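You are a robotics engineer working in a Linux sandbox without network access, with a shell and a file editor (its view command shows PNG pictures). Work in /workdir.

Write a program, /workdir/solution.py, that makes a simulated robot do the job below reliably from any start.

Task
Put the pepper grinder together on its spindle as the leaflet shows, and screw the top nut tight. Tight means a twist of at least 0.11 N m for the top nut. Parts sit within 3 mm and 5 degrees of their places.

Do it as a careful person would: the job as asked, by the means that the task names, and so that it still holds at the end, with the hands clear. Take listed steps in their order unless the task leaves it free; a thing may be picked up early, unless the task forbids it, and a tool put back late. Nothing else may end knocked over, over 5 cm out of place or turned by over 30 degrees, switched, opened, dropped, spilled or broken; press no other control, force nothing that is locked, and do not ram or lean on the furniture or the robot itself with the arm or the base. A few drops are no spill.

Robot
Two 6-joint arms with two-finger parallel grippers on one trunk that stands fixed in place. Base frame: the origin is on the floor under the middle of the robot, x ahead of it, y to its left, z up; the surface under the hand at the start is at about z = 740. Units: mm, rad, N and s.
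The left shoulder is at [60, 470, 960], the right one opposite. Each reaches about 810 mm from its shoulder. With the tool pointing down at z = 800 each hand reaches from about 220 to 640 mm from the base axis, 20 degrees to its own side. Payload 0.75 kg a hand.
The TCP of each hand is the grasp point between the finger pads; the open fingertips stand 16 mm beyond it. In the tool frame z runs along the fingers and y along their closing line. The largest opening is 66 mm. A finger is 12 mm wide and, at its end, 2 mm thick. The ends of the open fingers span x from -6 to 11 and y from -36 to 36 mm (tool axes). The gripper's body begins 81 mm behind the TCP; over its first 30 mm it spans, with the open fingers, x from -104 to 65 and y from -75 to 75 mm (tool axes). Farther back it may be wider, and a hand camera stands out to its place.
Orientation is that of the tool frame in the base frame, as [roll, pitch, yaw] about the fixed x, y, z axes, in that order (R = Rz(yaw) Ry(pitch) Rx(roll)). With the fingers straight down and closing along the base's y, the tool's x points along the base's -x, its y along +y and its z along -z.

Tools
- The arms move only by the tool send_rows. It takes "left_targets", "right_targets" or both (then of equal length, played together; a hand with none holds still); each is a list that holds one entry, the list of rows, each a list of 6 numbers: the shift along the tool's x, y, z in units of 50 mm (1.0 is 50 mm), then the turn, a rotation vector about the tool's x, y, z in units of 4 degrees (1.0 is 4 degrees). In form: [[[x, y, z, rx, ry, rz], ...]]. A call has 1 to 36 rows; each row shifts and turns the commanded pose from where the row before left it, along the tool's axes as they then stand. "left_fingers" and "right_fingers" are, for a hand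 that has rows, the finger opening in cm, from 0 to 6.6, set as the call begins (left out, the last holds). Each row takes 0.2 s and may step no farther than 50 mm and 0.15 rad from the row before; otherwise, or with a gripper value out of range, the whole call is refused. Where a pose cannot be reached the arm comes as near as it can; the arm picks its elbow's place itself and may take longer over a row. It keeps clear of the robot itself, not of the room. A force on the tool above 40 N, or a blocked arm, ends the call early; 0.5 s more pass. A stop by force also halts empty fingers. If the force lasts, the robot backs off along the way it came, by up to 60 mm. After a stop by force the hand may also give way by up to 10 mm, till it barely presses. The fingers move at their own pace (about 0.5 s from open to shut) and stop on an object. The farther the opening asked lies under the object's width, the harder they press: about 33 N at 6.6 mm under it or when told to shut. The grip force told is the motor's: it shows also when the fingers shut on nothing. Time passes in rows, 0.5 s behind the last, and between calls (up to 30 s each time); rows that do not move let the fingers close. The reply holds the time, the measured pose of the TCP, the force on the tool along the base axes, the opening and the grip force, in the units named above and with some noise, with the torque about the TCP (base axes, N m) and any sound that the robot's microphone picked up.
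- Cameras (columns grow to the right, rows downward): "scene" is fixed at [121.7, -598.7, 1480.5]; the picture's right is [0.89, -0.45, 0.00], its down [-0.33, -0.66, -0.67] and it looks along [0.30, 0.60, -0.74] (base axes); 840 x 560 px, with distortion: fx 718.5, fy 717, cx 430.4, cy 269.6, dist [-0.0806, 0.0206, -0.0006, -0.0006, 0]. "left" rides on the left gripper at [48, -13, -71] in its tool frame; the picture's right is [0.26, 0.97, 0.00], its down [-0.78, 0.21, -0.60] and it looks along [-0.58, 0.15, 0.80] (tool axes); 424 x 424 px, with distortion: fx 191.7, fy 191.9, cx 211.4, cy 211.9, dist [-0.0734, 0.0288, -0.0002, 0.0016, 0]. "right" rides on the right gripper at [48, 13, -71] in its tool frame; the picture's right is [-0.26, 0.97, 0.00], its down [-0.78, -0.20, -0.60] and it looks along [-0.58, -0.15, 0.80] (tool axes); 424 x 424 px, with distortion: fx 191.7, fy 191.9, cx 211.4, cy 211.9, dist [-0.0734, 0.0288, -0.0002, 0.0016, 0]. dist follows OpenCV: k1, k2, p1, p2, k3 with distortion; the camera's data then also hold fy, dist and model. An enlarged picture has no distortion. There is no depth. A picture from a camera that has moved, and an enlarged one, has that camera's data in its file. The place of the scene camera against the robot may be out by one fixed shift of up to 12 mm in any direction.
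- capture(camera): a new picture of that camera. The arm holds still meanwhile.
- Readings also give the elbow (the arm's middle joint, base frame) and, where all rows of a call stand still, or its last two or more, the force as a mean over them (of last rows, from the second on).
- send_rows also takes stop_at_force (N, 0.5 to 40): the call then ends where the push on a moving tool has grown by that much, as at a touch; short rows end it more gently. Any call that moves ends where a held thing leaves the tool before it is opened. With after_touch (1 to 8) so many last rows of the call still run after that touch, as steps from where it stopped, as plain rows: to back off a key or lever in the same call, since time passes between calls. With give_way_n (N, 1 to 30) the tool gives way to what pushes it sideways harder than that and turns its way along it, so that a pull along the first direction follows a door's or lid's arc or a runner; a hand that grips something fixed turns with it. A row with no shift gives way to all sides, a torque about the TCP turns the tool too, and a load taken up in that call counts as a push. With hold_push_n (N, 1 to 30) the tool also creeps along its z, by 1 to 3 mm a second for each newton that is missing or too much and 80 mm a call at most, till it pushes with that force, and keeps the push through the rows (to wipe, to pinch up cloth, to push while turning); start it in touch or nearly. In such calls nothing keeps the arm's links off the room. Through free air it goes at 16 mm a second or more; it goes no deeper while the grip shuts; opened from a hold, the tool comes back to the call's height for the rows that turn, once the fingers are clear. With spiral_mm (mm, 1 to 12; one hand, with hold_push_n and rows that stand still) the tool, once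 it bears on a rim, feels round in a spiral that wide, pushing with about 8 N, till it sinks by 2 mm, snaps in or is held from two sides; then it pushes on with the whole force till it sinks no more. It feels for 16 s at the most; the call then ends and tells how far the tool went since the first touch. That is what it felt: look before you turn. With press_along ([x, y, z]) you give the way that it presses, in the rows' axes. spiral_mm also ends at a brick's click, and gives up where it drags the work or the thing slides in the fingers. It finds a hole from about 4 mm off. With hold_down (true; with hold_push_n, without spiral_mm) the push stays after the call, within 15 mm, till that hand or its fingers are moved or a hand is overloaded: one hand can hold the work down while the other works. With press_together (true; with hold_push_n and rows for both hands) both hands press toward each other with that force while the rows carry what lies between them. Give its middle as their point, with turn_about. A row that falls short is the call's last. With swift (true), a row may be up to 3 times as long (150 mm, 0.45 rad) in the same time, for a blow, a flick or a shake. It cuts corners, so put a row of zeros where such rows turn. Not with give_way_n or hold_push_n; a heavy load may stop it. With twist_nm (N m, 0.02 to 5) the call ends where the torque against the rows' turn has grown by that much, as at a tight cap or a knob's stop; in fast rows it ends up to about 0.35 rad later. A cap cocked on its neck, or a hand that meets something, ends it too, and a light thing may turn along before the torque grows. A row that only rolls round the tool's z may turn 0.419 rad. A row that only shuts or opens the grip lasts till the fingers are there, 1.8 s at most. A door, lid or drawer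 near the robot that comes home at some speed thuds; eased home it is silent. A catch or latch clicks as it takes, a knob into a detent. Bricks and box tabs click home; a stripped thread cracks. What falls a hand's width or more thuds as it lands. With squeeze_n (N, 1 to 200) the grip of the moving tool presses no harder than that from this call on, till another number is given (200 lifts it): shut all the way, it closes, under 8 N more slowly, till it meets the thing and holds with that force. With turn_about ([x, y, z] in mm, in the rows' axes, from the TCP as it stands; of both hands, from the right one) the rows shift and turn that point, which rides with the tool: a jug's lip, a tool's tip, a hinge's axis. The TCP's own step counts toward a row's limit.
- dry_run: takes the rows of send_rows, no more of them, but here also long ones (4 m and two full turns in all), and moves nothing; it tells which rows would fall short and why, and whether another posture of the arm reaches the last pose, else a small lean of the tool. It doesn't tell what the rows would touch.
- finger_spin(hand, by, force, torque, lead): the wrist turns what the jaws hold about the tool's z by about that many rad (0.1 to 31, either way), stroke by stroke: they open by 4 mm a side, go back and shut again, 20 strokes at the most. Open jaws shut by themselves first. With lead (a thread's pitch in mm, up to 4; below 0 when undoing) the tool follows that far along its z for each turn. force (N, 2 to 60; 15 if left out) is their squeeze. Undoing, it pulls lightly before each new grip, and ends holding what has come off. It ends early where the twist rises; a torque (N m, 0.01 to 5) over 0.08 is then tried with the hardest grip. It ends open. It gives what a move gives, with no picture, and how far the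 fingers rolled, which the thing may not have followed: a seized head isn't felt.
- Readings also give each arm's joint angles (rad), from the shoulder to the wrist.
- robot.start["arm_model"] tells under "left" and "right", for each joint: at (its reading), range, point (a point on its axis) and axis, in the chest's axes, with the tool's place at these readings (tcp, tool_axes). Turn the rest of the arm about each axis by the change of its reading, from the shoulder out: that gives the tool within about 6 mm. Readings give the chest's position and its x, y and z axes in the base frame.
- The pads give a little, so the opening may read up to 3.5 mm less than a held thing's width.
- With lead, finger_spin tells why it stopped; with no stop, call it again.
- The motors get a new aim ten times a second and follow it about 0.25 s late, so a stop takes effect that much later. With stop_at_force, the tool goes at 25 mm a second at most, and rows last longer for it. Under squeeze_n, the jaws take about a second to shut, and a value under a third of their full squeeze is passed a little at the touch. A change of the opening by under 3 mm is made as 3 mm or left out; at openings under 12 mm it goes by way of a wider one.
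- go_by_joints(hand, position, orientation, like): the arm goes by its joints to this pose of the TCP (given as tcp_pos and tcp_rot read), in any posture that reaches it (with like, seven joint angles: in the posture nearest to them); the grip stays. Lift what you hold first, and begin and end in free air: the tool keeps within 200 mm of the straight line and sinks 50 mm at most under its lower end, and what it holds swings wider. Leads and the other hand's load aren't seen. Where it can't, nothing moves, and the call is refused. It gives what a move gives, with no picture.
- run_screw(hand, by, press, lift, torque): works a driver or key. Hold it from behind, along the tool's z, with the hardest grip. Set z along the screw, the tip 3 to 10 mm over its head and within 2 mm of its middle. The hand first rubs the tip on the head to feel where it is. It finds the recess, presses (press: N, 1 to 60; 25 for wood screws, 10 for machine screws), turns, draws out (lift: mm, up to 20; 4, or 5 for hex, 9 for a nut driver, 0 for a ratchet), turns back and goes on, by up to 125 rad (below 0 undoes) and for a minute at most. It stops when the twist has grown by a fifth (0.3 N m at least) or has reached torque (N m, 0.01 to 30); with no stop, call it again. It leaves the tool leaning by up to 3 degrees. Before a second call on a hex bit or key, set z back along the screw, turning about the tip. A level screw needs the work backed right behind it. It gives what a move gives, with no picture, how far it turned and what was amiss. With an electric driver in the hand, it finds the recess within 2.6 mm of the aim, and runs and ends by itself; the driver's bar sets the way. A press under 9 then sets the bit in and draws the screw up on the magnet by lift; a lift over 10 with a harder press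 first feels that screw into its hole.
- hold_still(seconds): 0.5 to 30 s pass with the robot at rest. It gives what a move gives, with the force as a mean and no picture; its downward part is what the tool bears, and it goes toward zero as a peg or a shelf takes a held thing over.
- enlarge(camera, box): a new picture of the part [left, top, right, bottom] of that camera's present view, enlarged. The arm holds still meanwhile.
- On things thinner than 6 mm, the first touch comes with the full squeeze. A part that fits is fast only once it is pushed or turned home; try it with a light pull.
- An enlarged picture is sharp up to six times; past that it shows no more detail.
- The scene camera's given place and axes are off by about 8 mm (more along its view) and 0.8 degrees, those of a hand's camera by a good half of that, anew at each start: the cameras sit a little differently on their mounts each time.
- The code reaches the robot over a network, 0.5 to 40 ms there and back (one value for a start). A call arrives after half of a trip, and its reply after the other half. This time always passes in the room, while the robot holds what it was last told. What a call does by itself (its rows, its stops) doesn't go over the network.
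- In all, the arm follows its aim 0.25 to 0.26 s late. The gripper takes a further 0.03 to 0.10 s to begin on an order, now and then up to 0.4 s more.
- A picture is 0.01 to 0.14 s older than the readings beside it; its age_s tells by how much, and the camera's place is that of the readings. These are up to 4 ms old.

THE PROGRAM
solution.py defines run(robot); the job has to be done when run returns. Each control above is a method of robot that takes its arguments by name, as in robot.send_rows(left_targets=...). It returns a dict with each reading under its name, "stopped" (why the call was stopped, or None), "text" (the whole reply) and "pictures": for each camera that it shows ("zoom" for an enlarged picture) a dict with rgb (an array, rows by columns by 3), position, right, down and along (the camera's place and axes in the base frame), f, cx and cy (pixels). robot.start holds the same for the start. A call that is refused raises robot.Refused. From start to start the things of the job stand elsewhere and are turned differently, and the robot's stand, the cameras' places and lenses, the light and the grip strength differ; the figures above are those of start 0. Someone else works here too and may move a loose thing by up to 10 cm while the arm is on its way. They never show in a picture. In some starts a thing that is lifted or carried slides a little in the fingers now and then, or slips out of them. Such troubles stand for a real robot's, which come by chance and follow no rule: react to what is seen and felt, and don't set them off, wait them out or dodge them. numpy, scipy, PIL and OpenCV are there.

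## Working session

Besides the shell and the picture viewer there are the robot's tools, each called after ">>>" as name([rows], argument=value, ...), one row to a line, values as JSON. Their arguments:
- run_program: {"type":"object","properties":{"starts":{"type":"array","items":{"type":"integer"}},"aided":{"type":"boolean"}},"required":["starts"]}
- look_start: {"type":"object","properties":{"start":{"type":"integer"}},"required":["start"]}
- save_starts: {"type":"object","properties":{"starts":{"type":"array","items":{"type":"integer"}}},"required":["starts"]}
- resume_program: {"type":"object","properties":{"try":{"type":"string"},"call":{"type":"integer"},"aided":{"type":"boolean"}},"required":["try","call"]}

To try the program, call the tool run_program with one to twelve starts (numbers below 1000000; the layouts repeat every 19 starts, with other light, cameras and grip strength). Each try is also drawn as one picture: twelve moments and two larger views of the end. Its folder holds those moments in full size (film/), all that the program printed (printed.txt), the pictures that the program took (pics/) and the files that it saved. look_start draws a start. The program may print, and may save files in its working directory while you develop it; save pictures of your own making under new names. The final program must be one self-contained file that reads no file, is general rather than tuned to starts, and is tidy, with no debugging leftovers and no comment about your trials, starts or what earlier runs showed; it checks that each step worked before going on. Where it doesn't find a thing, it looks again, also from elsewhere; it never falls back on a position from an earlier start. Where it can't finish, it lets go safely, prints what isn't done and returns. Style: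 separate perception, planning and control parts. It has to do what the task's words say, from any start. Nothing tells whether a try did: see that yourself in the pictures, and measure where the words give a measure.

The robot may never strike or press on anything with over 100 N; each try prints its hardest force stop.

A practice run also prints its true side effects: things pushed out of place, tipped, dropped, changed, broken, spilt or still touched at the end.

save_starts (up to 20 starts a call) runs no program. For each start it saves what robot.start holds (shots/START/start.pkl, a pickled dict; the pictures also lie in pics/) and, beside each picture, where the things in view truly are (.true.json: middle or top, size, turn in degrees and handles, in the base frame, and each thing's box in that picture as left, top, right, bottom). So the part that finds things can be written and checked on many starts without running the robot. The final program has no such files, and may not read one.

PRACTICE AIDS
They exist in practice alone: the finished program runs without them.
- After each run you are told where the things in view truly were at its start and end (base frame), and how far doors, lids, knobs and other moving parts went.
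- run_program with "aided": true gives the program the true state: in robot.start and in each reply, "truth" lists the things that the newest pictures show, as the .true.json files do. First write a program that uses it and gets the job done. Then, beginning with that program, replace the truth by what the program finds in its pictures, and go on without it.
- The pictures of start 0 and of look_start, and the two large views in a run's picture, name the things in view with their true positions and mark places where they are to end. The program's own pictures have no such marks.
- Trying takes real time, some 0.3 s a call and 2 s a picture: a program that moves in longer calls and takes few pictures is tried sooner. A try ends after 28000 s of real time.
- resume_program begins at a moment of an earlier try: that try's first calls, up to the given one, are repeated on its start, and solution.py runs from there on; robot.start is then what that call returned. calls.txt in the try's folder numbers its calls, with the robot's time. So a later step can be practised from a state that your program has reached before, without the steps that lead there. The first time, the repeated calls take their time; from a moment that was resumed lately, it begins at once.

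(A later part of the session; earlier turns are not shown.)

```bash
cd /workdir; cat src/c_see.py
```

```text
# ======================================================================================
# Perception: pictures, and shapes fitted to their edges
# ======================================================================================

EDGE_FLOOR = 0.04

Outline = namedtuple("Outline", "points pixels normals slopes weights share")
Fit = namedtuple("Fit", "place score")
Patch = namedtuple("Patch", "middle score")


class Picture:
    """One picture of a hand's camera. Points are given in the camera's frame."""

    def __init__(self, data):
        self.rgb = np.asarray(data["rgb"], np.float32)
        self.size = np.array(self.rgb.shape[1::-1])
        self.focal = np.array([data["f"], data.get("fy", data["f"])])
        self.centre = np.array([data["cx"], data["cy"]])
        self.dist = np.array(data.get("dist", np.zeros(5)), float)
        axes = np.transpose([data["right"], data["down"], data["along"]])
        self.reported = pose(Rotation.from_matrix(axes).as_matrix(), data["position"])
        self.fields = {}

    def project(self, points):
        x, y = np.moveaxis(points[..., :2] / np.maximum(points[..., 2:], 1e-3), -1, 0)
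        k1, k2, p1, p2 = self.dist[:4]
        square = np.minimum(x * x + y * y, 4.0)
        gain = 1 + k1 * square + k2 * square ** 2 + 2 * (p1 * y + p2 * x)
        return np.stack([x * gain + p2 * square, y * gain + p1 * square], -1) * self.focal + self.centre

    def rays(self, pixels):
        flat = np.asarray((pixels - self.centre) / self.focal, float).reshape(-1, 1, 2)
        flat = cv2.undistortPoints(flat, np.eye(3), self.dist).reshape(np.shape(pixels))
        return unit(np.concatenate([flat, np.ones(flat.shape[:-1] + (1,))], -1))

    def follow(self, points, tangents):
        """For points on edges: their pixels, the edges' normals, and how far each mm moves them along these."""
        pixels = self.project(points)
        normals = unit(self.project(points + 0.05 * tangents) - pixels)[:, ::-1] * [1, -1]
        slopes = (self.project(points[:, None] + 0.01 * np.eye(3)) - pixels[:, None]) @ normals[..., None] / 0.01
        return pixels, normals, slopes[..., 0]

    def shows(self, pixels, border=2):
        return ((pixels >= border) & (pixels <= self.size - 1 - border)).all(-1)

    def at(self, image, pixels):
        column, row = np.moveaxis(np.clip(np.round(pixels), 0, self.size - 1).astype(int), -1, 0)
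        return image[row, column]

    def sharpened(self, blur):
        """The picture without its shading, and with what is left of its contrast made stronger."""
        picture = copy.copy(self)
        detail = (self.rgb + 25) / (cv2.GaussianBlur(self.rgb, (0, 0), max(blur, 2.0)) + 25)
        picture.rgb, picture.fields = 150 * np.clip(detail, 0.5, 2) ** 2.5 - 25, {}
        return picture

    def edge_field(self, blur):
        """Strength (0 to 1) and doubled angle of the colour gradient, as complex numbers."""
        if blur not in self.fields:
            smooth = np.log(cv2.GaussianBlur(self.rgb, (0, 0), blur) + 25)
            slope = (np.gradient(smooth, axis=1) + 1j * np.gradient(smooth, axis=0)) * float(np.hypot(blur, 1))
            self.fields[blur] = (slope ** 2).sum(-1) / ((np.abs(slope) ** 2).sum(-1) + EDGE_FLOOR ** 2)
        return self.fields[blur]

    def edges_across(self, pixels, normals, reach, blur):
        """Offsets and strengths (0 to 1) of the clearest edges along each normal."""
        smooth, step = cv2.GaussianBlur(self.rgb, (0, 0), blur), max(0.5, blur / 2)
        offsets = np.arange(-np.ceil(reach / step) - 2, np.ceil(reach / step) + 3) * step
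        line = pixels[:, None] + offsets[:, None] * normals[:, None]
        aside = normals[:, None, ::-1] * [2 * blur, -2 * blur]
        colour = np.mean([cv2.remap(smooth, np.float32(line + k * aside), None, cv2.INTER_CUBIC,
                                    borderMode=cv2.BORDER_REPLICATE) for k in (-1, 0, 1)], 0)
        slope = np.linalg.norm(colour[:, 2:] - colour[:, :-2], axis=2) / (2 * step) * np.hypot(blur, 1)
        before, here, after = slope[:, :-2], slope[:, 1:-1], slope[:, 2:]
        bend = np.minimum(before - 2 * here + after, -1e-9)
        found = offsets[2:-2] + step * np.clip((before - after) / (2 * bend), -0.5, 0.5)
        contrast = (here / (colour[:, 2:-2].mean(2) + 25)) ** 2
        strength = np.where((here > before) & (here >= after), contrast / (contrast + EDGE_FLOOR ** 2), 0)
        best = np.argsort(-strength, axis=1)[:, :5]
        return np.take_along_axis(found, best, 1), np.take_along_axis(strength, best, 1)


def outline(picture, solid, place, hidden):
    """The edges that the picture would show of the solid at this place, and their share of all."""
    scale = np.linalg.norm(transform(place, solid.middle)) / picture.focal[0]
    points, tangents, weights = solid.edges(inverse(place)[:3, 3], max(2 * scale, solid.radius / 12))
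    points = transform(place, points)
    pixels, normals, slopes = picture.follow(points, tangents @ place[:3, :3].T)
    keep = picture.shows(pixels) & (points[:, 2] > 10) & ~hidden(points)
    share = np.average(keep, weights=weights)
    return Outline(points[keep], pixels[keep], normals[keep], slopes[keep], weights[keep], share)


def slide(picture, solid, place, hidden, reach, scales=(1.0,)):
    """Move the place across the view by up to reach, and along it by the scales, to where its edges fit best."""
    seen = outline(picture, solid, place, hidden)
    if len(seen.points) < 8:
        return Fit(place, 0.0)
    middle = seen.points.mean(0)
    pixel = picture.project(middle)
    span = reach * picture.focal[0] / np.linalg.norm(middle)
    step = max(1, int(span / 14))
    steps = np.arange(-np.ceil(span / step), np.ceil(span / step) + 1) * step
    shifts = np.stack(np.meshgrid(steps, steps), -1).reshape(-1, 2)
    wanted = seen.weights * (seen.normals @ [1, -1j]) ** 2 / seen.weights.sum()
    field = picture.edge_field(0.7 * step)
    scores = np.array([(picture.at(field, pixel + (seen.pixels - pixel) / scale + shifts[:, None]) @ wanted).real
                       for scale in scales]) - 0.05 * (shifts ** 2).sum(1) / span ** 2
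    scale, shift = np.unravel_index(scores.argmax(), scores.shape)
    moved = picture.rays(pixel + shifts[shift]) * np.linalg.norm(middle) * scales[scale]
    return Fit(shifted(place, moved - middle), scores.max())


def refine(picture, solid, place, hidden, depth, tilt):
    """Settle the solid on the edges. depth and tilt (a number, or a matrix by axes) tell how far these may be out."""
    pivot = solid.middle
    sight = unit(transform(place, pivot))
    along = np.outer(sight, sight)
    prior = np.zeros((6, 6))
    prior[:3, :3] = along / depth ** 2 + (np.eye(3) - along) / 20 ** 2
    prior[3:, 3:] = np.linalg.matrix_power(np.dot(tilt, np.eye(3)), -2)
    moved, score = np.zeros(6), 0.0
    for widths in ((2.0, 1.4, 1.0), (1.0, 0.7, 0.5)):
        middle, seen = transform(place, pivot), outline(picture, solid, place, hidden)
        if len(seen.points) < 8:
            return Fit(place, 0.0)
        coarse = max(1.0, 0.25 * picture.focal[0] / np.linalg.norm(middle) * widths[0] / 2)
        offsets, strengths = picture.edges_across(seen.pixels, seen.normals, 3 * widths[0] * coarse, 0.6 * coarse)
        slopes = np.c_[seen.slopes, np.cross(seen.points - middle, seen.slopes)] / coarse
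        offsets, weights = offsets / coarse, seen.weights
        step = np.zeros(6)
        for width in np.repeat(widths, 3):
            misses = offsets - (slopes @ step)[:, None]
            match = strengths * np.exp(-0.5 * (misses / width) ** 2)
            total = match.sum(1) + 1e-9
            pull = 0.25 * weights * total / (total + 0.25) * np.sqrt(strengths.max(1)) / width ** 2
            information = (slopes.T * pull) @ slopes + prior
            drive = slopes.T @ (pull * (match * misses).sum(1) / total) - prior @ (moved + step)
            step += np.linalg.solve(information, drive)
        score = np.average(match.max(1), weights=weights) * min(1.0, seen.share / 0.35)
        rotation = turn(step[3:]) @ place[:3, :3]
        place, moved = pose(rotation, middle + step[:3] - rotation @ pivot), moved + step
    return Fit(place, score)


def fit_closely(zoom, solid, place, hidden, depth, tilt, spread=1.5):
    """Fit a solid in an enlarged picture, starting from distances up to spread times depth off.

    The nut mirrors the table, so that its outline is faint beside the blurred shine on its top. Sharpening
    brings the outline out, but also the grain of the wood, for which its score is marked down.
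    """
    distance, mirror = np.linalg.norm(transform(place, solid.middle)), solid is SOLIDS["nut"]
    if mirror:
        zoom = zoom.sharpened(0.7 * zoom.focal[0] / distance)
    shares = np.linspace(-1, 1, 5)
    starts = [slide(zoom, solid, place, hidden, 3, [1 + share * spread * depth / distance]) for share in shares]
    fits = [refine(zoom, solid, start.place, hidden, depth, tilt) for start in starts]
    fit = fits[np.argmax([fit.score for fit in fits] - 0.03 * shares ** 2)]
    return fit._replace(score=fit.score ** 1.4) if mirror else fit


# ======================================================================================
# Perception: finding parts on the table by their colours
# ======================================================================================

def colour_classes(picture):
    """Each pixel's class, judged against the wood of the table."""
    red, green, blue = np.moveaxis(np.log(cv2.GaussianBlur(picture.rgb, (0, 0), 0.6) + 12), -1, 0)
    warm, hue, light = red - blue, red - green - 0.43 * (red - blue), (red + green + blue) / 3
    wood = (warm > 0.25) & (warm < 0.55) & (np.abs(hue) < 0.07) & (light > 4.45)
    if wood.mean() < 0.01:
        return np.full(warm.shape, DARK)
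    warm, hue, light = (feature - np.median(feature[wood]) for feature in (warm, hue, light))
    return np.select([(hue < -0.06) & (warm > 0), (hue > 0.03) & (warm > -0.25) & (light < -0.2),
                      (warm < -0.13) & (light < -0.35), warm < -0.13, light < -0.25],
                     [BRASS, BROWN, DARK, PALE, SHADE], WOOD)


def colour_matches(picture, classes, camera, solid, colours, rest, hidden, where, count):
    """The patches of its colours that best fit the solid, if it rests in the pose rest but elsewhere."""
    patch = np.isin(classes, colours)
    stride = 1 if solid.radius < 9 else 2
    pixels = np.argwhere(patch[::stride, ::stride])[:, ::-1] * stride
    if not len(pixels):
        return []
    sights = picture.rays(pixels)
    rays = sights @ camera[:3, :3].T
    axis = rest[:3, 2]
    ranges = (transform(rest, solid.middle)[2] - camera[2, 3]) / np.minimum(rays[:, 2], -1e-3)
    middles = camera[:3, 3] + rays * ranges[:, None]
    keep = (rays[:, 2] < -0.3) & where(middles) & ~hidden(sights * ranges[:, None])
    rays, ranges, middles = rays[keep], ranges[keep], middles[keep]
    across = unit(np.cross(rays, axis + 1e-6))[:, None]
    angle = np.arange(12)[:, None] * np.pi / 6
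    outward = across * np.cos(angle) + np.cross(across, rays[:, None]) * np.sin(angle)
    rise = outward @ axis
    radial = outward - rise[..., None] * axis
    heights = solid.z - solid.height / 2
    corner = (np.linalg.norm(radial, axis=-1)[..., None] * solid.r + rise[..., None] * heights).argmax(-1)
    rim = unit(radial) * solid.r[corner][..., None] + axis * heights[corner][..., None]
    margin = outward * (2.0 * ranges / picture.focal[0])[:, None, None]
    inner, outer, core = (picture.project(transform(inverse(camera), middles[:, None] + offset))
                          for offset in (0.72 * rim, 1.15 * rim + margin, 0.35 * rim))
    filled = 0.7 * picture.at(patch, inner).mean(1) + 0.3 * picture.at(patch, core).mean(1)
    around = picture.at(classes, outer)
    free = (0.5 * ~np.isin(around, np.setdiff1d(colours, SHADE)) + 0.5 * (around <= SHADE)).mean(1)
    scores = filled * free ** 2 * picture.shows(inner).all(1)
    found = []
    while len(found) < count and scores.max(initial=0) > 0.25:
        best = scores.argmax()
        found.append(Patch(middles[best], scores[best]))
        scores[np.linalg.norm(middles - middles[best], axis=1) < 1.5 * solid.radius + 5] = 0
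    return found


def within_work_area(points):
    return (points[..., 0] > 150) & (points[..., 0] < 720) & (np.abs(points[..., 1]) < 540)


# ======================================================================================
# Perception: the fingers in the picture
# ======================================================================================

FINGER_OUTLINE = np.array([(20.0, 28.3, -44.6), (7.2, 1.2, 18.8), (-3.0, 0.8, 17.7), (-29.2, 7.8, -56.4)])


def finger_corners(mount, opening):
    """The corners of both fingers' outlines in the camera's frame."""
    finger = FINGER_OUTLINE + [0, opening / 2, 0]
    return transform(inverse(mount), np.array([finger * [1, -1, 1], finger]))


def finger_shadow(mount, opening, margin):
    """A test for the points, in the camera's frame, that lie in line with a finger or within margin of it."""
    corners = finger_corners(mount, opening)
    normals = unit(np.cross(corners[:, :-1], corners[:, 1:]))
    normals *= np.sign(normals @ corners.mean(1)[..., None])
    return lambda points: (unit(points) @ normals.transpose(0, 2, 1) > -margin).all(-1).any(0)


def find_tcp(pictures, mount, opening):
    """Where the fingers' outlines put the TCP in the camera's frame. The changing background averages out."""
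    picture = copy.copy(pictures[0])
    picture.rgb = np.mean([each.rgb for each in pictures], 0)
    corners = finger_corners(mount, opening)
    spans = np.array([(0.5, 0.97), (0.25, 0.75), (0.03, 0.5)])
    shares = np.linspace(*spans.T, 10)[:, None, :, None]
    points = (corners[:, :-1] + shares * np.diff(corners, axis=1)).reshape(-1, 3)
    tangents = np.tile(unit(np.diff(corners, axis=1)).reshape(-1, 3), (10, 1))
    shift = np.zeros(3)
    for width in (5, 4, 3, 2, 1.5, 1, 0.7, 0.7):
        pixels, normals, slopes = picture.follow(points + shift, tangents)
        offsets, strengths = picture.edges_across(pixels, normals, 3 * width, 0.6)
        match = strengths ** 4 * np.exp(-0.5 * (offsets / width) ** 2)
        information = (slopes.T * match.sum(1)) @ slopes + 0.1 * np.eye(3)
        shift += np.linalg.solve(information, slopes.T @ (match * offsets).sum(1))
    return inverse(mount)[:3, 3] + shift
```

```bash
cd /workdir; cat src/d_world.py
```

```text
# ======================================================================================
# Perception: where the arms, the cameras and the parts truly are
# ======================================================================================

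# Scores of a fit: enough for a part that is expected there, what any patch may reach, clear, and beyond doubt.
MIN_FIT, CHANCE_FIT, CLEAR_FIT, SURE_FIT = 0.3, 0.35, 0.5, 0.6
SEAT_TOLERANCE, SEAT_TILT = 3.8, 0.06

# A part seen in a picture. place is in the camera's frame; evidence grows with the length of edge that it explains.
Find = namedtuple("Find", "name place score evidence")
Sighting = namedtuple("Sighting", "side angles mark height point")


class ArmModel:
    """An arm's geometry with its errors: six joint offsets, and the camera's shift and turn on its mount."""

    SPREAD = np.r_[np.radians([1.5, 1.5, 1.5, 4, 3, 4]), 5, 5, 5, np.radians([0.4, 0.4, 0.4])]

    def __init__(self, start, side):
        self.kinematics = Kinematics(start["arm_model"][side], np.array(start["chest position"]))
        self.errors = np.zeros(12)
        self.seen_tcp = None
        self.pairs = []
        self.relate(reported_pose(start, side), Picture(start["pictures"][side]).reported)

    def relate(self, reading, camera):
        """Learn where the camera is said to sit, and the readings' small offset, from one more pair of these poses."""
        self.pairs.append((reading, camera))
        readings, cameras = np.swapaxes(self.pairs, 0, 1)
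        design = np.vstack([np.c_[each[:3, :3], np.eye(3)] for each in readings] + [0.15 * np.eye(6)[3:]])
        shifts = np.linalg.lstsq(design, np.append((cameras - readings)[:, :3, 3], np.zeros(3)), rcond=None)[0]
        rotation = Rotation.from_matrix((inverse(readings) @ cameras)[:, :3, :3]).mean().as_matrix()
        self.given_mount, self.reading_offset = pose(rotation, shifts[:3]), shifts[3:]

    @property
    def mount(self):
        return pose(turn(self.errors[9:]) @ self.given_mount[:3, :3], self.given_mount[:3, 3] + self.errors[6:9])

    def tcp_miss(self):
        return np.zeros(3) if self.seen_tcp is None else transform(self.mount, self.seen_tcp)

    def tool(self, motor_angles):
        return self.kinematics.tool(motor_angles + self.errors[:6])

    def motor_angles(self, tool):
        return self.kinematics.angles(tool) - self.errors[:6]


class View:
    """What a hand's camera sees from where the hand stands now. Places are in the base frame."""

    def __init__(self, robot, side, model, opening):
        self.robot, self.side, self.model, self.opening = robot, side, model, opening
        self.wide = Picture(robot.capture(camera=side)["pictures"][side])
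        self.classes = colour_classes(self.wide)
        self.zooms = []

    @property
    def angles(self):
        return self.model.kinematics.angles(self.wide.reported @ inverse(self.model.given_mount))

    @property
    def tool(self):
        return self.model.tool(self.angles)

    @property
    def camera(self):
        return self.tool @ self.model.mount

    def fingers(self, margin=0.02):
        return finger_shadow(self.model.mount, self.opening, margin)

    def zoom(self, points):
        """An enlarged picture of these points of the camera's frame."""
        pixels = np.clip(self.wide.project(points), 0, self.wide.size - 1)
        half = np.clip(np.ptp(pixels, axis=0).max() / 2 + 8, 35, self.wide.size.min() / 2 - 1)
        for size, picture in self.zooms:
            if size < 1.3 * half and picture.shows(picture.project(points), 12).all():
                return picture
        middle = np.clip((pixels.min(0) + pixels.max(0)) / 2, half, self.wide.size - 1 - half)
        box = [int(edge) for edge in (*(middle - half), *(middle + half))]
        self.zooms.append((half, Picture(self.robot.enlarge(camera=self.side, box=box)["pictures"]["zoom"])))
        return self.zooms[-1][1]

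    def locate(self, solid, place, reach, others=(), depth=2.0, tilt=0.004):
        """Fit a solid that lies within reach of this place. others are the (solid, place) that may hide it."""
        hidden = self.hidden_by(others)
        place = inverse(self.camera) @ place
        if reach > 3:
            place = self.level(slide(self.wide, solid, place, hidden, reach).place, place, solid)
        seen = outline(self.wide, solid, place, hidden).points
        if len(seen) < 8:
            return Fit(self.camera @ place, 0.0)
        fit = fit_closely(self.zoom(seen), solid, place, hidden, depth, tilt)
        return Fit(self.camera @ fit.place, fit.score)

    def level(self, place, before, solid):
        """Move a place that is seen from above along the line of sight to the height that it had before."""
        middle, old = (transform(each, solid.middle) for each in (place, before))
        up = self.camera[2, :3]
        if unit(middle) @ up > -0.35:
            return place
        return shifted(place, middle * np.clip((old - middle) @ up / (middle @ up), -0.1, 0.1))

    def leeway(self, place, tilt):
        """How far a part at this place may be turned about the camera's axes: by tilt, but far more if it lies."""
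        up = self.camera[2, :3]
        return 0.03 * np.eye(3) + 0.2 * np.outer(up, up) if lying(place) else tilt

    def hidden_by(self, others):
        """A test for the points of the camera's frame that the fingers or these (solid, place) hide."""
        fingers = self.fingers()
        frames = [(solid, inverse(place) @ self.camera) for solid, place in others]
        return lambda points: np.any([fingers(points)] + [solid.hides(transform(frame, points), frame[:3, 3])
                                                          for solid, frame in frames], 0)

    def locate_among(self, solid, guesses, others=(), plausible=lambda place: True):
        """Fit a solid that is most likely at the first of these places, but may be at any."""
        fit = self.locate(solid, guesses[0], 2, others, tilt=0.02)
        if fit.score > SURE_FIT:
            return fit
        hidden, to_camera = self.hidden_by(others), inverse(self.camera)
        starts = [slide(self.wide, solid, to_camera @ guess, hidden, 3) for guess in guesses[1:]]
        rough = [refine(self.wide, solid, start.place, hidden, 2.0, 0.05) for start in starts]
        places = [self.camera @ each.place for each in sorted(rough, key=lambda each: -each.score)]
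        close = [self.locate(solid, place, 2, others, tilt=0.05) for place in list(filter(plausible, places))[:3]]
        return max([fit] + [each for each in close if each.score > fit.score + 0.05], key=lambda each: each.score)

    def locate_held(self, name, hold):
        """Fit a part between the pads, where it may have slid down and swung. The place is in the tool frame."""
        pad, down, to_tool = pad_point(name), -self.tool[2, :3] * [1, 0, 1], inverse(self.tool)
        holds = [pose(turn([0, swing, 0]), pad + drop * down) @ shifted(hold, -pad)
                 for swing in np.arange(-0.5, 0.55, 0.1) for drop in np.arange(0, 22, 3.5)]
        fit = self.locate_among(shape(name), self.tool @ np.array([hold, *holds]),
                                plausible=lambda place: abs(grip_point(name, to_tool @ place)[1]) < 2.5)
        return Fit(to_tool @ fit.place, fit.score)

    def locate_threaded(self, name, seat, others):
        """Fit a part that is on the spindle: on its seat, or hanging anywhere over it."""
        rises = np.arange(0, SPINDLE_TOP - PARTS[name].seat, 4.0)
        fit = self.locate(SOLIDS[name], seat, 4, others)
        guesses, play = [fit.place] + [shifted(seat, rise * UP) for rise in rises], 6
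        if name == "barrel":
            guesses, play = guesses + perches(seat), BARREL_PLAY
        return self.locate_among(SOLIDS[name], guesses, others, lambda place: off_axis(place, seat) < play)

    def search(self, wanted, doubt, where, known=()):
        """The parts that are seen on the table, as Finds, but for the known (solid, place).

        wanted lists (name, poses in which it may rest). doubt is the share by which the camera's aim and
        distances may be out. where is a test for the spots that count.
        """
        hidden, finds = self.fingers(0.02 + doubt / 2), []
        for name, poses in wanted:
            solid = shape(name)
            for colour, place in self.rough_fits(name, poses, doubt, where, known):
                zoom, depth = self.zoom(transform(place, solid.shell())), doubt * np.linalg.norm(place[:3, 3])
                fit = fit_closely(zoom, solid, place, hidden, depth / 2, self.leeway(self.camera @ place, doubt / 2), 3)
                evidence = (fit.score - CHANCE_FIT) * outline(zoom, solid, fit.place, hidden).weights.sum()
                finds.append(Find(name, fit.place, fit.score * np.sqrt(colour), evidence))
        self.zooms, self.wide.fields = [], {}
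        finds = thin_out(finds, lambda a, b: a.name == b.name and overlap(a, b), lambda find: find.evidence)
        return thin_out([find for find in finds if find.score > CHANCE_FIT], overlap)

    def rough_fits(self, name, poses, doubt, where, known):
        """The likeliest places of a part in the whole picture, each with how well the colours agree."""
        solid, camera, hidden = shape(name), self.camera, self.fingers(0.02 + doubt / 2)
        patches = []
        for rest in poses[::len(poses) // 8 + 1]:
            patches += colour_matches(self.wide, self.classes, camera, solid, PARTS[name].colours, rest, hidden, where,
                                      4 + len(known))
        for other, place in known:
            middle = transform(place, other.middle)
            patches = [patch for patch in patches if np.hypot(*(patch.middle - middle)[:2]) > other.radius]
        patches = thin_out(patches, lambda a, b: np.linalg.norm(a.middle - b.middle) < solid.radius + 5)
        reach = 3 + 0.3 * solid.radius + 0.2 * solid.height * lying(poses[0])
        scales = [1.0] if lying(poses[0]) else 1 + doubt * np.linspace(-2, 2, 5)
        fits = []
        for patch in patches[:4 if lying(poses[0]) else 5]:
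            places = [inverse(camera) @ shifted(rest, patch.middle - transform(rest, solid.middle)) for rest in poses]
            starts = [slide(self.wide, solid, place, hidden, reach, scales) for place in places]
            for start in thin_out(starts, lambda a, b: a.place[:3, 2] @ b.place[:3, 2] > 0.9)[:3]:
                depth = doubt * np.linalg.norm(start.place[:3, 3])
                fit = refine(self.wide, solid, start.place, hidden, depth, self.leeway(poses[0], doubt))
                if patch.score * fit.score > 0.36:
                    fits.append((patch.score, fit.place))
        return fits


def thin_out(entries, clash, merit=lambda entry: entry.score):
    """The entries, the best first, without those that clash with a better one."""
    kept = []
    for entry in sorted(entries, key=merit, reverse=True):
        if not any(clash(entry, other) for other in kept):
            kept.append(entry)
    return kept


def overlap(*finds):
    """Whether two finds lie in line with each other from the camera."""
    middles = [transform(find.place, shape(find.name).middle) for find in finds]
    sizes = [shape(find.name).radius / np.linalg.norm(find.place[:3, 3]) for find in finds]
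    return angle_between(*middles) < 0.8 * max(sizes)


class Calibration:
    """Finds both arms' errors from sightings of marks: parts that stand still on the table."""

    def __init__(self, start):
        self.models = {side: ArmModel(start, side) for side in SIDES}
        self.marks, self.sightings = [], []

    def add_mark(self, position):
        self.marks.append(np.array(position[:2]))
        return len(self.marks) - 1

    def add(self, view, mark, place, height):
        """Note that the point at this height on the axis of place (in the camera's frame) stands over the mark."""
        self.sightings.append(Sighting(view.side, view.angles, mark, height, transform(place, height * UP)))

    def misses(self, marks):
        """By how many standard deviations each sighting is out, in the camera's frame."""
        sides, angles, index, heights, seen = (np.array(column) for column in zip(*self.sightings))
        points = np.c_[marks[index], TABLE_Z + heights, np.ones(len(index))]
        expected = np.zeros_like(seen)
        for side, model in self.models.items():
            own = sides == side
            expected[own] = (inverse(model.tool(angles[own]) @ model.mount) @ points[own, :, None])[:, :3, 0]
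        ranges = np.linalg.norm(expected, axis=1, keepdims=True)
        across = (unit(expected) - unit(seen)) * ranges / (0.2 + 0.001 * ranges)
        along = (ranges - np.linalg.norm(seen, axis=1, keepdims=True)) / (1.0 + 0.02 * ranges)
        return np.c_[across, along]

    def solve(self, tolerances=(1.5,)):
        """Fit errors and marks; sightings that are out by much more than the tolerance count for little."""
        def unpack(values):
            for model, errors in zip(self.models.values(), values[:24].reshape(2, 12)):
                model.errors = errors * ArmModel.SPREAD
            return values[24:].reshape(-1, 2)

        def residuals(values, weights):
            sightings = self.misses(unpack(values)) * weights
            fingers = [model.tcp_miss() / 0.2 for model in self.models.values()]
            return np.r_[sightings.ravel(), np.ravel(fingers), values[:24], (values[24:] - before) / 100]

        before = np.ravel(self.marks)
        values = np.r_[np.ravel([model.errors / ArmModel.SPREAD for model in self.models.values()]), before]
        for tolerance in np.repeat(tolerances, 2):
            out = np.linalg.norm(self.misses(unpack(values)), axis=1, keepdims=True)
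            weights = 1.5 / tolerance / np.sqrt(1 + (out / tolerance) ** 2)
            values = least_squares(residuals, values, args=(weights,), max_nfev=4, method="trf", x_scale="jac").x
        self.marks = list(unpack(values))


class World:
    """What is known of the table: the parts' places, what is on the spindle and where the leaflets begin."""

    def __init__(self, start):
        self.calibration = Calibration(start)
        self.places, self.marks, self.stack = {}, {}, []
        self.last_seen = {}
        self.area, self.wall = None, None
        self.ring_shift = np.zeros(3)

    def bodies(self, *leave_out):
        """(solid, place) of all that stands on the table."""
        loose = [(SOLIDS[name], place) for name, place in self.places.items() if name not in leave_out]
        fitted = [name for name in self.stack if name not in leave_out and "foot" in self.places]
        return loose + [(SOLIDS[name], self.seat(name)) for name in fitted]

    def seat(self, name):
        return shifted(self.places["foot"], PARTS[name].seat * UP)

    def landmark(self):
        """The part by which the grinder is best seen from above."""
        return [name for name in ["foot"] + self.stack if is_broad(name)][-1]

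    def survey(self, looks):
        """Calibrate both arms and place the parts, from (view, what was found in it) of many looks."""
        finds = [(view, find.name, find) for view, found in looks for find in found]
        self.choose(finds, 45.0)
        self.calibration.solve((60, 20, 6, 1.5))
        for side, model in self.calibration.models.items():
            own = [view for view, _ in looks if view.side == side]
            model.seen_tcp = find_tcp([view.wide for view in own], model.mount, own[0].opening)
        self.calibration.solve()
        self.choose(finds, 5.0)
        self.calibration.solve()
        self.places = {name: standing(self.calibration.marks[mark]) for name, mark in self.marks.items()}
        corners = np.vstack([transform(place, solid.shell()) for solid, place in self.bodies()])[:, :2]
        self.area = np.array([corners.min(0), corners.max(0)])
        self.wall = self.find_wall([view for view, _ in looks])

    def choose(self, finds, radius):
        """Give each name the spot on which most finds of it agree within radius."""
        calibration = self.calibration
        calibration.marks, calibration.sightings, self.marks = [], [], {}
        names, scores = np.array([name for _, name, _ in finds]), np.array([fit.score for _, _, fit in finds])
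        spots = np.array([on_table(view.camera, transform(fit.place, mark_height(name) * UP), mark_height(name))
                          for view, name, fit in finds])
        near = np.linalg.norm(spots[:, None] - spots, axis=-1) < radius
        agree = near & (names[:, None] == names)
        taken = np.zeros(len(finds), bool)
        for best in np.argsort(-(agree @ scores)):
            name = str(names[best])
            if name not in self.marks and not taken[best] and (agree[best].sum() > 1 or scores[best] > SURE_FIT):
                self.marks[name] = calibration.add_mark(spots[agree[best]].mean(0))
                taken |= np.linalg.norm(spots - spots[best], axis=1) < 12
                for view, _, fit in (finds[i] for i in np.flatnonzero(agree[best])):
                    calibration.add(view, self.marks[name], fit.place, mark_height(name))

    def find_wall(self, views):
        """The x at which the bare wood ends behind the parts."""
        (_, right), (far, left) = self.area
        xs = far + np.arange(0, 250, 3.0)
        points = np.stack(np.broadcast_arrays(xs[:, None], np.arange(right, left, 10.0), TABLE_Z), -1)
        wood, seen = np.zeros((2,) + points.shape[:2])
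        for view in views:
            local = transform(inverse(view.camera), points.reshape(-1, 3))
            pixels = view.wide.project(local)
            shown = view.wide.shows(pixels) & (unit(local)[:, 2] > 0.6) & ~view.fingers(0.05)(local)
            seen += shown.reshape(seen.shape)
            wood += (shown & (view.wide.at(view.classes, pixels) <= SHADE)).reshape(seen.shape)
        ended = (wood < 0.4 * seen).mean(1) > 0.3
        return xs[ended.argmax()] - 3 if ended.any() else xs[-1]

    def grid(self, gap, border=0.0):
        """Spots this far apart all over the area in which the parts stood, but for a border."""
        (near, right), (far, left) = self.area + [[border], [-border]]
        return np.stack(np.meshgrid(np.arange(near, far, gap), np.arange(right, left, gap)), -1).reshape(-1, 2)

    def inset(self, points):
        """How far these points lie inside the stretch of table that is known to be free; it may end just beyond."""
        (near, right), (_, left) = self.area
        x, y = points[..., 0], points[..., 1]
        return np.min([x - near, self.wall - x, y - right, left - y], 0)

    def forget(self, name):
        """Note that a part is no longer at its place."""
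        self.last_seen[name] = self.places.pop(name)[:2, 3]

    def next_part(self):
        """The part that goes onto the spindle next; None when all are on."""
        return next((name for name in list(PARTS)[1:] if name not in self.stack), None)

    def missing(self):
        return [name for name in PARTS if name not in self.places and name not in self.stack]

    def take_in(self, name, place):
        """Note where a part is seen on the spindle. It counts as fitted on its seat, the nut on its way there."""
        askew = name == "barrel" and angle_between(place[:3, 2], UP) > SEAT_TILT
        if name == "nut" or (place[2, 3] - self.seat(name)[2, 3] < SEAT_TOLERANCE and not askew):
            self.stack.append(name)
        else:
            self.places[name] = place

    def candidates(self, view, name):
        """Where the view shows a part that is missing, and none of the other missing ones fits better."""
        mark = self.landmark() if name == "foot" else name
        lift = PARTS[mark].seat if name == "foot" else 0
        wanted = [(each, rests(each, lean)) for each in self.missing() if each != name for lean in PARTS[each].leans]
        wanted += [(mark, [shifted(rest, lift * UP) for rest in rests(name, lean)]) for lean in PARTS[name].leans]
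        finds = [find for find in view.search(wanted, 0.015, self.within_reach, self.bodies()) if find.name == mark]
        return [Fit(put_to_rest(mark, view.camera, find.place, lift), find.score) for find in finds]

    def within_reach(self, points):
        """Which points lie where a part may have been put or have rolled to."""
        return (points[:, 0] > self.area[0, 0] - 80) & (points[:, 0] < self.wall + 30) & (np.abs(points[:, 1]) < 700)

    def gone(self, view):
        """The parts at whose places the view shows bare wood."""
        names = []
        for name, place in self.places.items():
            solid = shape(name)
            points = transform(inverse(view.camera) @ place, 0.3 * solid.middle + 0.7 * solid.shell(count=8))
            pixels = view.wide.project(points)
            shown = view.wide.shows(pixels) & (unit(points)[:, 2] > 0.6) & ~view.fingers(0.05)(points)
            if shown.all() and (view.wide.at(view.classes, pixels) == WOOD).mean() > 0.8:
                names.append(name)
        return names


def perches(seat):
    """The places in which the barrel may hang askew: on the foot's step, the ring burr or the bush."""
    ledges = [(0, PARTS["ring"].seat), (0, RING_TOP), (5, RING_TOP), (10, RING_TOP), (14, BUSH_TOP)]
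    places = []
    for heading, lean, (out, top) in itertools.product(np.arange(12) * np.pi / 6, (0.05, 0.12), ledges):
        way, rise = turn(heading * UP)[:, 0], top - PARTS["barrel"].seat - 20 * lean
        places.append(pose(turn(lean * np.cross(UP, way)), seat[:3, 3] + out * way + rise * UP))
    return places


def mark_height(name):
    return shape(name).height


def off_axis(place, foot):
    return np.linalg.norm(place[:2, 3] - foot[:2, 3])


def on_table(camera, point, height):
    """x and y at which the ray to a point of the camera's frame is at this height over the table."""
    ray = camera[:3, :3] @ point
    return (camera[:3, 3] + ray * (TABLE_Z + height - camera[2, 3]) / ray[2])[:2]


def same_place(name, a, b):
    along = a[:3, 2] @ b[:3, 2]
    apart = np.linalg.norm(transform(a, shape(name).middle) - transform(b, shape(name).middle))
    return apart < 6 and (abs(along) if name in REVERSIBLE else along) > 0.95


def put_to_rest(name, camera, place, lift):
    """The resting place nearest to this one of the camera's frame, for a part that is seen lift over the table."""
    solid, seen = shape(name), camera @ place
    lean = min(np.radians(PARTS[name].leans), key=lambda lean: abs(np.cos(lean) - seen[2, 2]))
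    height = transform(resting(solid, lean), solid.middle)[2] - TABLE_Z + lift
    return resting(solid, lean, heading_of(seen), on_table(camera, transform(place, solid.middle), height))


def crossing(sights):
    """The point that best fits these (eye, point): sharply across each line of sight, loosely along it."""
    weights = [np.eye(3) - 0.99 * np.outer(unit(point - eye), unit(point - eye)) for eye, point in sights]
    return np.linalg.solve(sum(weights), sum(weight @ point for weight, (_, point) in zip(weights, sights)))
```

```bash
cd /workdir; sed -n 1,260p src/e_plan.py
```

```text
# ======================================================================================
# Planning
# ======================================================================================

FULL_OPENING = 66.0
MAX_REACH = 598.0
TRUNK_FRONT, TRUNK_TOP, STAND_RADIUS = 176.0, 845.0, 110.0
ROLL_SPAN = 2.6
YAWS = np.radians(np.arange(-180, 180, 10))
TILTS = np.radians([0, 10, 20, 30, 35])
RIGHTING_TILTS = np.radians([-48, -42, -35, -20, 0, 20, 35, 42, 48])
LAID_LEAN = np.radians(85)
ROUTE_HEIGHTS = (0, 810, 870, 910, 950, 1000, 1060)
SEARCH_HEIGHT = 960.0
MARGIN = 25.0  # the room kept on the way, where the hand trails its command
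ROLLING = 70.0  # about how far a part goes when it is dropped

STEADY_TILT, STEADY_HEIGHT, STEADY_APPROACH = np.radians(75), 72.0, 65.0
STEADY_PAD = np.array([2.0, 0.0, 3.0])

Grasp = namedtuple("Grasp", "cost side tool")
# A spot for putting a part down. regrip_costs tell for each heading how hard it is to stand it up if it lies there.
Spot = namedtuple("Spot", "position cost regrip_costs")


def box_points(*spans, step=10.0):
    """Points on the faces of a box."""
    axes = [np.linspace(low, high, int(np.ceil(abs(high - low) / step)) + 1) for low, high in spans]
    points = np.stack(np.meshgrid(*axes), -1).reshape(-1, 3)
    return points[(points[..., None] == np.array(spans)).any((1, 2))]


def body_points(side):
    """The hand without its fingers, in the tool frame: rail, camera, bracket and wrist."""
    camera = -13 * SIDES[side]
    return np.vstack([box_points((-36, 16), (-75, 75), (-108, -81)),
                      box_points((16, 66), (camera - 11, camera + 11), (-92, -68)),
                      box_points((-106, -25), (-32, 32), (-152, -106), step=14),
                      box_points((-35, 35), (-35, 35), (-230, -108), step=18)])


def finger_points(opening):
    slices = []
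    for z in np.arange(18.5, -82, -10):
        grown = min((18.5 - z) / 70, 1)
        slices.append(box_points((-5 - 30 * grown, 9 + 15 * grown), (0, 3 + 27 * grown), (z, z)))
    finger = np.vstack(slices) + [0, opening / 2, 0]
    return np.vstack([finger, finger * [1, -1, 1]])


def open_width(name):
    """The finger opening with which a part is approached and let go."""
    return min(FULL_OPENING, grip_width(name) + 20)


def grip_width(name):
    solid = SOLIDS[name]
    return 2 * solid.r[np.abs(solid.z - PARTS[name].grip) < 30].max()


def pad_point(name):
    """Where a part is held, in the tool frame: mid-pad, but the nut on the wrist's axis."""
    return np.array([0.0 if name == "nut" else 2.0, 0.0, PARTS[name].pad])


def grip_point(name, place):
    return transform(place, PARTS[name].grip * UP)


def grip_poses(name, place, rotations):
    """The tool's poses, so turned, that have the part between the pads and the fingertips no lower than it."""
    tools = pose(rotations, grip_point(name, place) - rotations @ pad_point(name))
    fingertips = (tools[..., 2, :3] @ FINGER_OUTLINE[1:3].T).min(-1) + tools[..., 2, 3]
    lowest = transform(place, SOLIDS[name].shell())[:, 2].min()
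    return shifted(tools, np.maximum(lowest + 0.5 - fingertips, 0)[..., None] * UP)


def planned_hold(name, tilt):
    """A part's pose in the tool frame when the hand takes it with this tilt."""
    return inverse(grip_poses(name, np.eye(4), hand_turn(0, tilt)))


def holding_pose(hold, rotation, place):
    """The tool's pose, turned about like this, that holds the part at this place."""
    rotation = turn_onto(rotation @ hold[:3, 2], place[:3, 2]) @ rotation
    return pose(rotation, place[:3, 3] - rotation @ hold[:3, 3])


def upright_pose(hold, rotation, bottom):
    return holding_pose(hold, rotation, pose(position=bottom))


def all_yaws(tool, spot):
    """A pose that is meant for the table's origin, brought to this spot and turned about it by each yaw."""
    return shifted(pose(turn(YAWS[:, None] * UP)) @ tool, spot - TABLE_Z * UP)


def resting_poses(name, hold, spot, lean=0.0):
    """The tool's poses, one for each yaw, that hold the part with this lean on the level of the spot."""
    tilt = np.arctan2(-hold[0, 2], -hold[2, 2])
    lean = np.copysign(lean, tilt)
    return all_yaws(holding_pose(hold, hand_turn(0, tilt - lean), resting(SOLIDS[name], lean)), spot)


def safe_lean(name):
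    """A lean from which a part that is let go drops onto its bottom and stays there."""
    solid = SOLIDS[name]
    return 0.6 * np.arctan2(solid.r[1], solid.height / 2)


def end_for_end(name, place):
    return place @ pose(turn([0, np.pi, 0]), SOLIDS[name].height * UP)


def cheapest(grasps):
    return min(grasps, key=lambda grasp: grasp.cost)


def hover_height(name):
    """How far over its grip the hand looks at a part."""
    return 40.0 if name == "foot" else max(40.0, SOLIDS[name].height - PARTS[name].grip + 35)


def steady_poses(foot, rotations):
    """The tool's poses, so turned, that have the waist of the fitted barrel between the pads."""
    return pose(rotations, transform(foot, STEADY_HEIGHT * UP) - rotations @ STEADY_PAD)


def backed_off(tools):
    return shifted(tools, -STEADY_APPROACH * tools[..., :3, 2])


def effort(strain, room):
    """The cost of working with this strain and this much room."""
    return strain ** 2 + 3 * np.maximum(1 - room / 28, 0) ** 2


def hardship(strain, room):
    """The effort where there is no other way; it rises steeply at the limits instead of ruling a pose out."""
    return effort(strain, room) + 40 * np.maximum(strain - 0.85, 0) + np.maximum(10 - room, 0)


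class Planner:
    """Chooses arms, grips, spots and routes that can be reached and keep clear of things."""

    def __init__(self, world):
        self.world, self.models = world, world.calibration.models
        self.bodies = {side: body_points(side) for side in SIDES}
        self.shunned = {side: [] for side in SIDES}

    def shun(self, side, tool):
        """Prefer other poses from now on to those like this one, at which something went wrong."""
        self.shunned[side].append(tool)

    def strain(self, side, tools, easy_twist=1.0):
        """How hard these poses are for the arm: 0 is easy, above 1 is not to be tried."""
        model = self.models[side]
        kinematics, angles = model.kinematics, model.motor_angles(tools)
        reach = np.linalg.norm(kinematics.wrist(tools) - kinematics.shoulder, axis=-1)
        spare = np.minimum(angles - kinematics.limits[:, 0], kinematics.limits[:, 1] - angles).min(-1)
        return np.max([(reach - MAX_REACH) / 50 + 1, (0.35 - spare) / 0.25, (0.6 - angles[..., 4]) / 0.35,
                       (np.abs(angles[..., 3]) - easy_twist) / 0.6, 0 * reach], 0)

    def posts(self, bodies):
        """Upright cylinders (x, y, radius, top) round these (solid, place)."""
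        posts = []
        for solid, place in bodies:
            for piece in (BARE_FOOT, SPINDLE_END) if solid is SOLIDS["foot"] else (solid,):
                shell = transform(place, piece.shell(count=8))
                middle = (shell.min(0) + shell.max(0))[:2] / 2
                posts.append((*middle, np.linalg.norm(shell[:, :2] - middle, axis=1).max(), shell[:, 2].max()))
        return posts

    def room_to_trunk(self, side, tools, points):
        """How far the hand is, by the robot's own reckoning, from the trunk and the shoulders' stands."""
        model = self.models[side]
        commands = shifted(model.kinematics.tool(model.motor_angles(tools)), -model.reading_offset)
        x, y, z = np.moveaxis(placed(commands, points), -1, 0)
        shoulder = np.abs(model.kinematics.shoulder)
        stands = np.hypot(x - shoulder[0], np.abs(y) - shoulder[1]) - STAND_RADIUS
        return np.minimum(np.maximum(x - TRUNK_FRONT, z - TRUNK_TOP), np.maximum(stands, z - shoulder[2])).min(1)

    def clearance(self, side, tools, opening, posts, load=np.zeros((0, 3))):
        """The least room that the hand, its load and the forearm have at each of these poses."""
        kinematics = self.models[side].kinematics
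        own = np.vstack([self.bodies[side], load, finger_points(opening)])
        points = placed(tools, own)
        elbows, wrists = kinematics.links(kinematics.angles(tools))[0], kinematics.wrist(tools)
        forearm = wrists[:, None] + np.linspace(0, 1, 12)[:, None] * (elbows - wrists)[:, None]
        room = points[:, :len(self.bodies[side]) + len(load), 2].min(1) - TABLE_Z
        room = np.minimum(room, self.room_to_trunk(side, tools, own[::3]))
        for cloud, thickness in ((points, 0), (forearm, 40)):
            x, y, z = np.moveaxis(cloud, -1, 0).astype(np.float32)
            recess = np.maximum(np.minimum(0.3 * (z - TABLE_Z), 0.7 * (LEAFLET_TOP - z)), 0)
            gaps = np.maximum(self.world.wall + recess - x, z - LEAFLET_TOP)
            for post_x, post_y, radius, top in posts:
                gaps = np.minimum(gaps, np.maximum(np.hypot(x - post_x, y - post_y) - radius, z - top))
            room = np.minimum(room, gaps.min(1) - thickness)
        return room

    def costs(self, side, tools, rises, opening, posts):
        """The cost of working at each pose and at these heights over it; infinite where that is not possible."""
        strain = np.max([self.strain(side, shifted(tools, rise * UP)) for rise in rises], 0)
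        costs, able = np.full(len(tools), np.inf), strain <= 1
        strain = strain + 0.1 * np.abs(self.models[side].motor_angles(tools)[:, 5])
        if able.any():
            room = self.clearance(side, shifted(tools[able], min(rises) * UP), opening, posts)
            costs[able] = np.where(room > 7, effort(strain[able], room), np.inf)
        for tool in self.shunned[side]:
            near = np.linalg.norm(tools[:, :3, 3] - tool[:3, 3], axis=1) < 90
            costs += 2 * (near & (np.linalg.norm(tools[:, :3, :3] - tool[:3, :3], axis=(1, 2)) < 0.55))
        return costs

    def best(self, side, tools, rises, name, bodies):
        costs = self.costs(side, tools, rises, open_width(name), self.posts(bodies))
        return Grasp(costs.min(), side, tools[costs.argmin()])

    def on_table(self, side, name, hold, place, bodies):
        """The best pose of the hand that holds a part, so held, upright at this place."""
        return self.best(side, resting_poses(name, hold, place[:3, 3]), (0, hover_height(name)), name, bodies)

    def on_spindle(self, side, name, hold, foot, bodies):
        """The best pose of the hand that holds a part, so held, on the spindle's tip."""
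        low = self.stop_height(side, name, hold) - SPINDLE_TOP
        tools = resting_poses(name, hold, foot[:3, 3] + SPINDLE_TOP * UP)
        return self.best(side, tools, (low, low / 2, 20), name, bodies)

    def stop_height(self, side, name, hold):
        """How high a part's bottom is over the table when the hand can follow it no farther down the spindle."""
        body = transform(inverse(hold), self.bodies[side])
        overhead = body[np.hypot(body[:, 0], body[:, 1]) < 13, 2].min(initial=np.inf)
        return max(PARTS[name].seat + 2.0, SPINDLE_TOP + 6 - overhead)

    def fitting(self, name, place, foot, bodies):
        """The best grasp of a part at this place with which it can go onto the spindle."""
        grasps = []
        for side, tilt in itertools.product(SIDES, TILTS[:1] if name == "nut" else TILTS):
            hold = planned_hold(name, tilt)
            grasp = self.on_table(side, name, hold, place, bodies + [(SOLIDS["foot"], foot)])
            onward = self.on_spindle(side, name, hold, foot, bodies).cost if np.isfinite(grasp.cost) else 0
            grasps.append(grasp._replace(cost=grasp.cost + onward + abs(np.degrees(tilt) - PARTS[name].tilt) / 30))
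        return cheapest(grasps)

    def carrying(self, name, spot):
        """The best grasp of a part with which it can be stood on this spot."""
        grasps, bodies = [], self.world.bodies(name)
        for side, tilt in itertools.product(SIDES, TILTS):
            hold = planned_hold(name, tilt)
            grasp = self.on_table(side, name, hold, self.world.places[name], bodies)
            onward = self.on_table(side, name, hold, spot, bodies).cost if np.isfinite(grasp.cost) else 0
            grasps.append(grasp._replace(cost=grasp.cost + onward))
        return cheapest(grasps)

    def steadying(self, side, foot):
        """The best grasp of the fitted barrel from the hand's own side."""
        tools = steady_poses(foot, hand_turn(-SIDES[side] * np.radians(np.arange(70, 140, 5)), STEADY_TILT))
        costs = np.max([hardship(self.strain(side, each, 1.8), self.clearance(side, each, FULL_OPENING, []))
                        for each in (tools, backed_off(tools))], 0)
```

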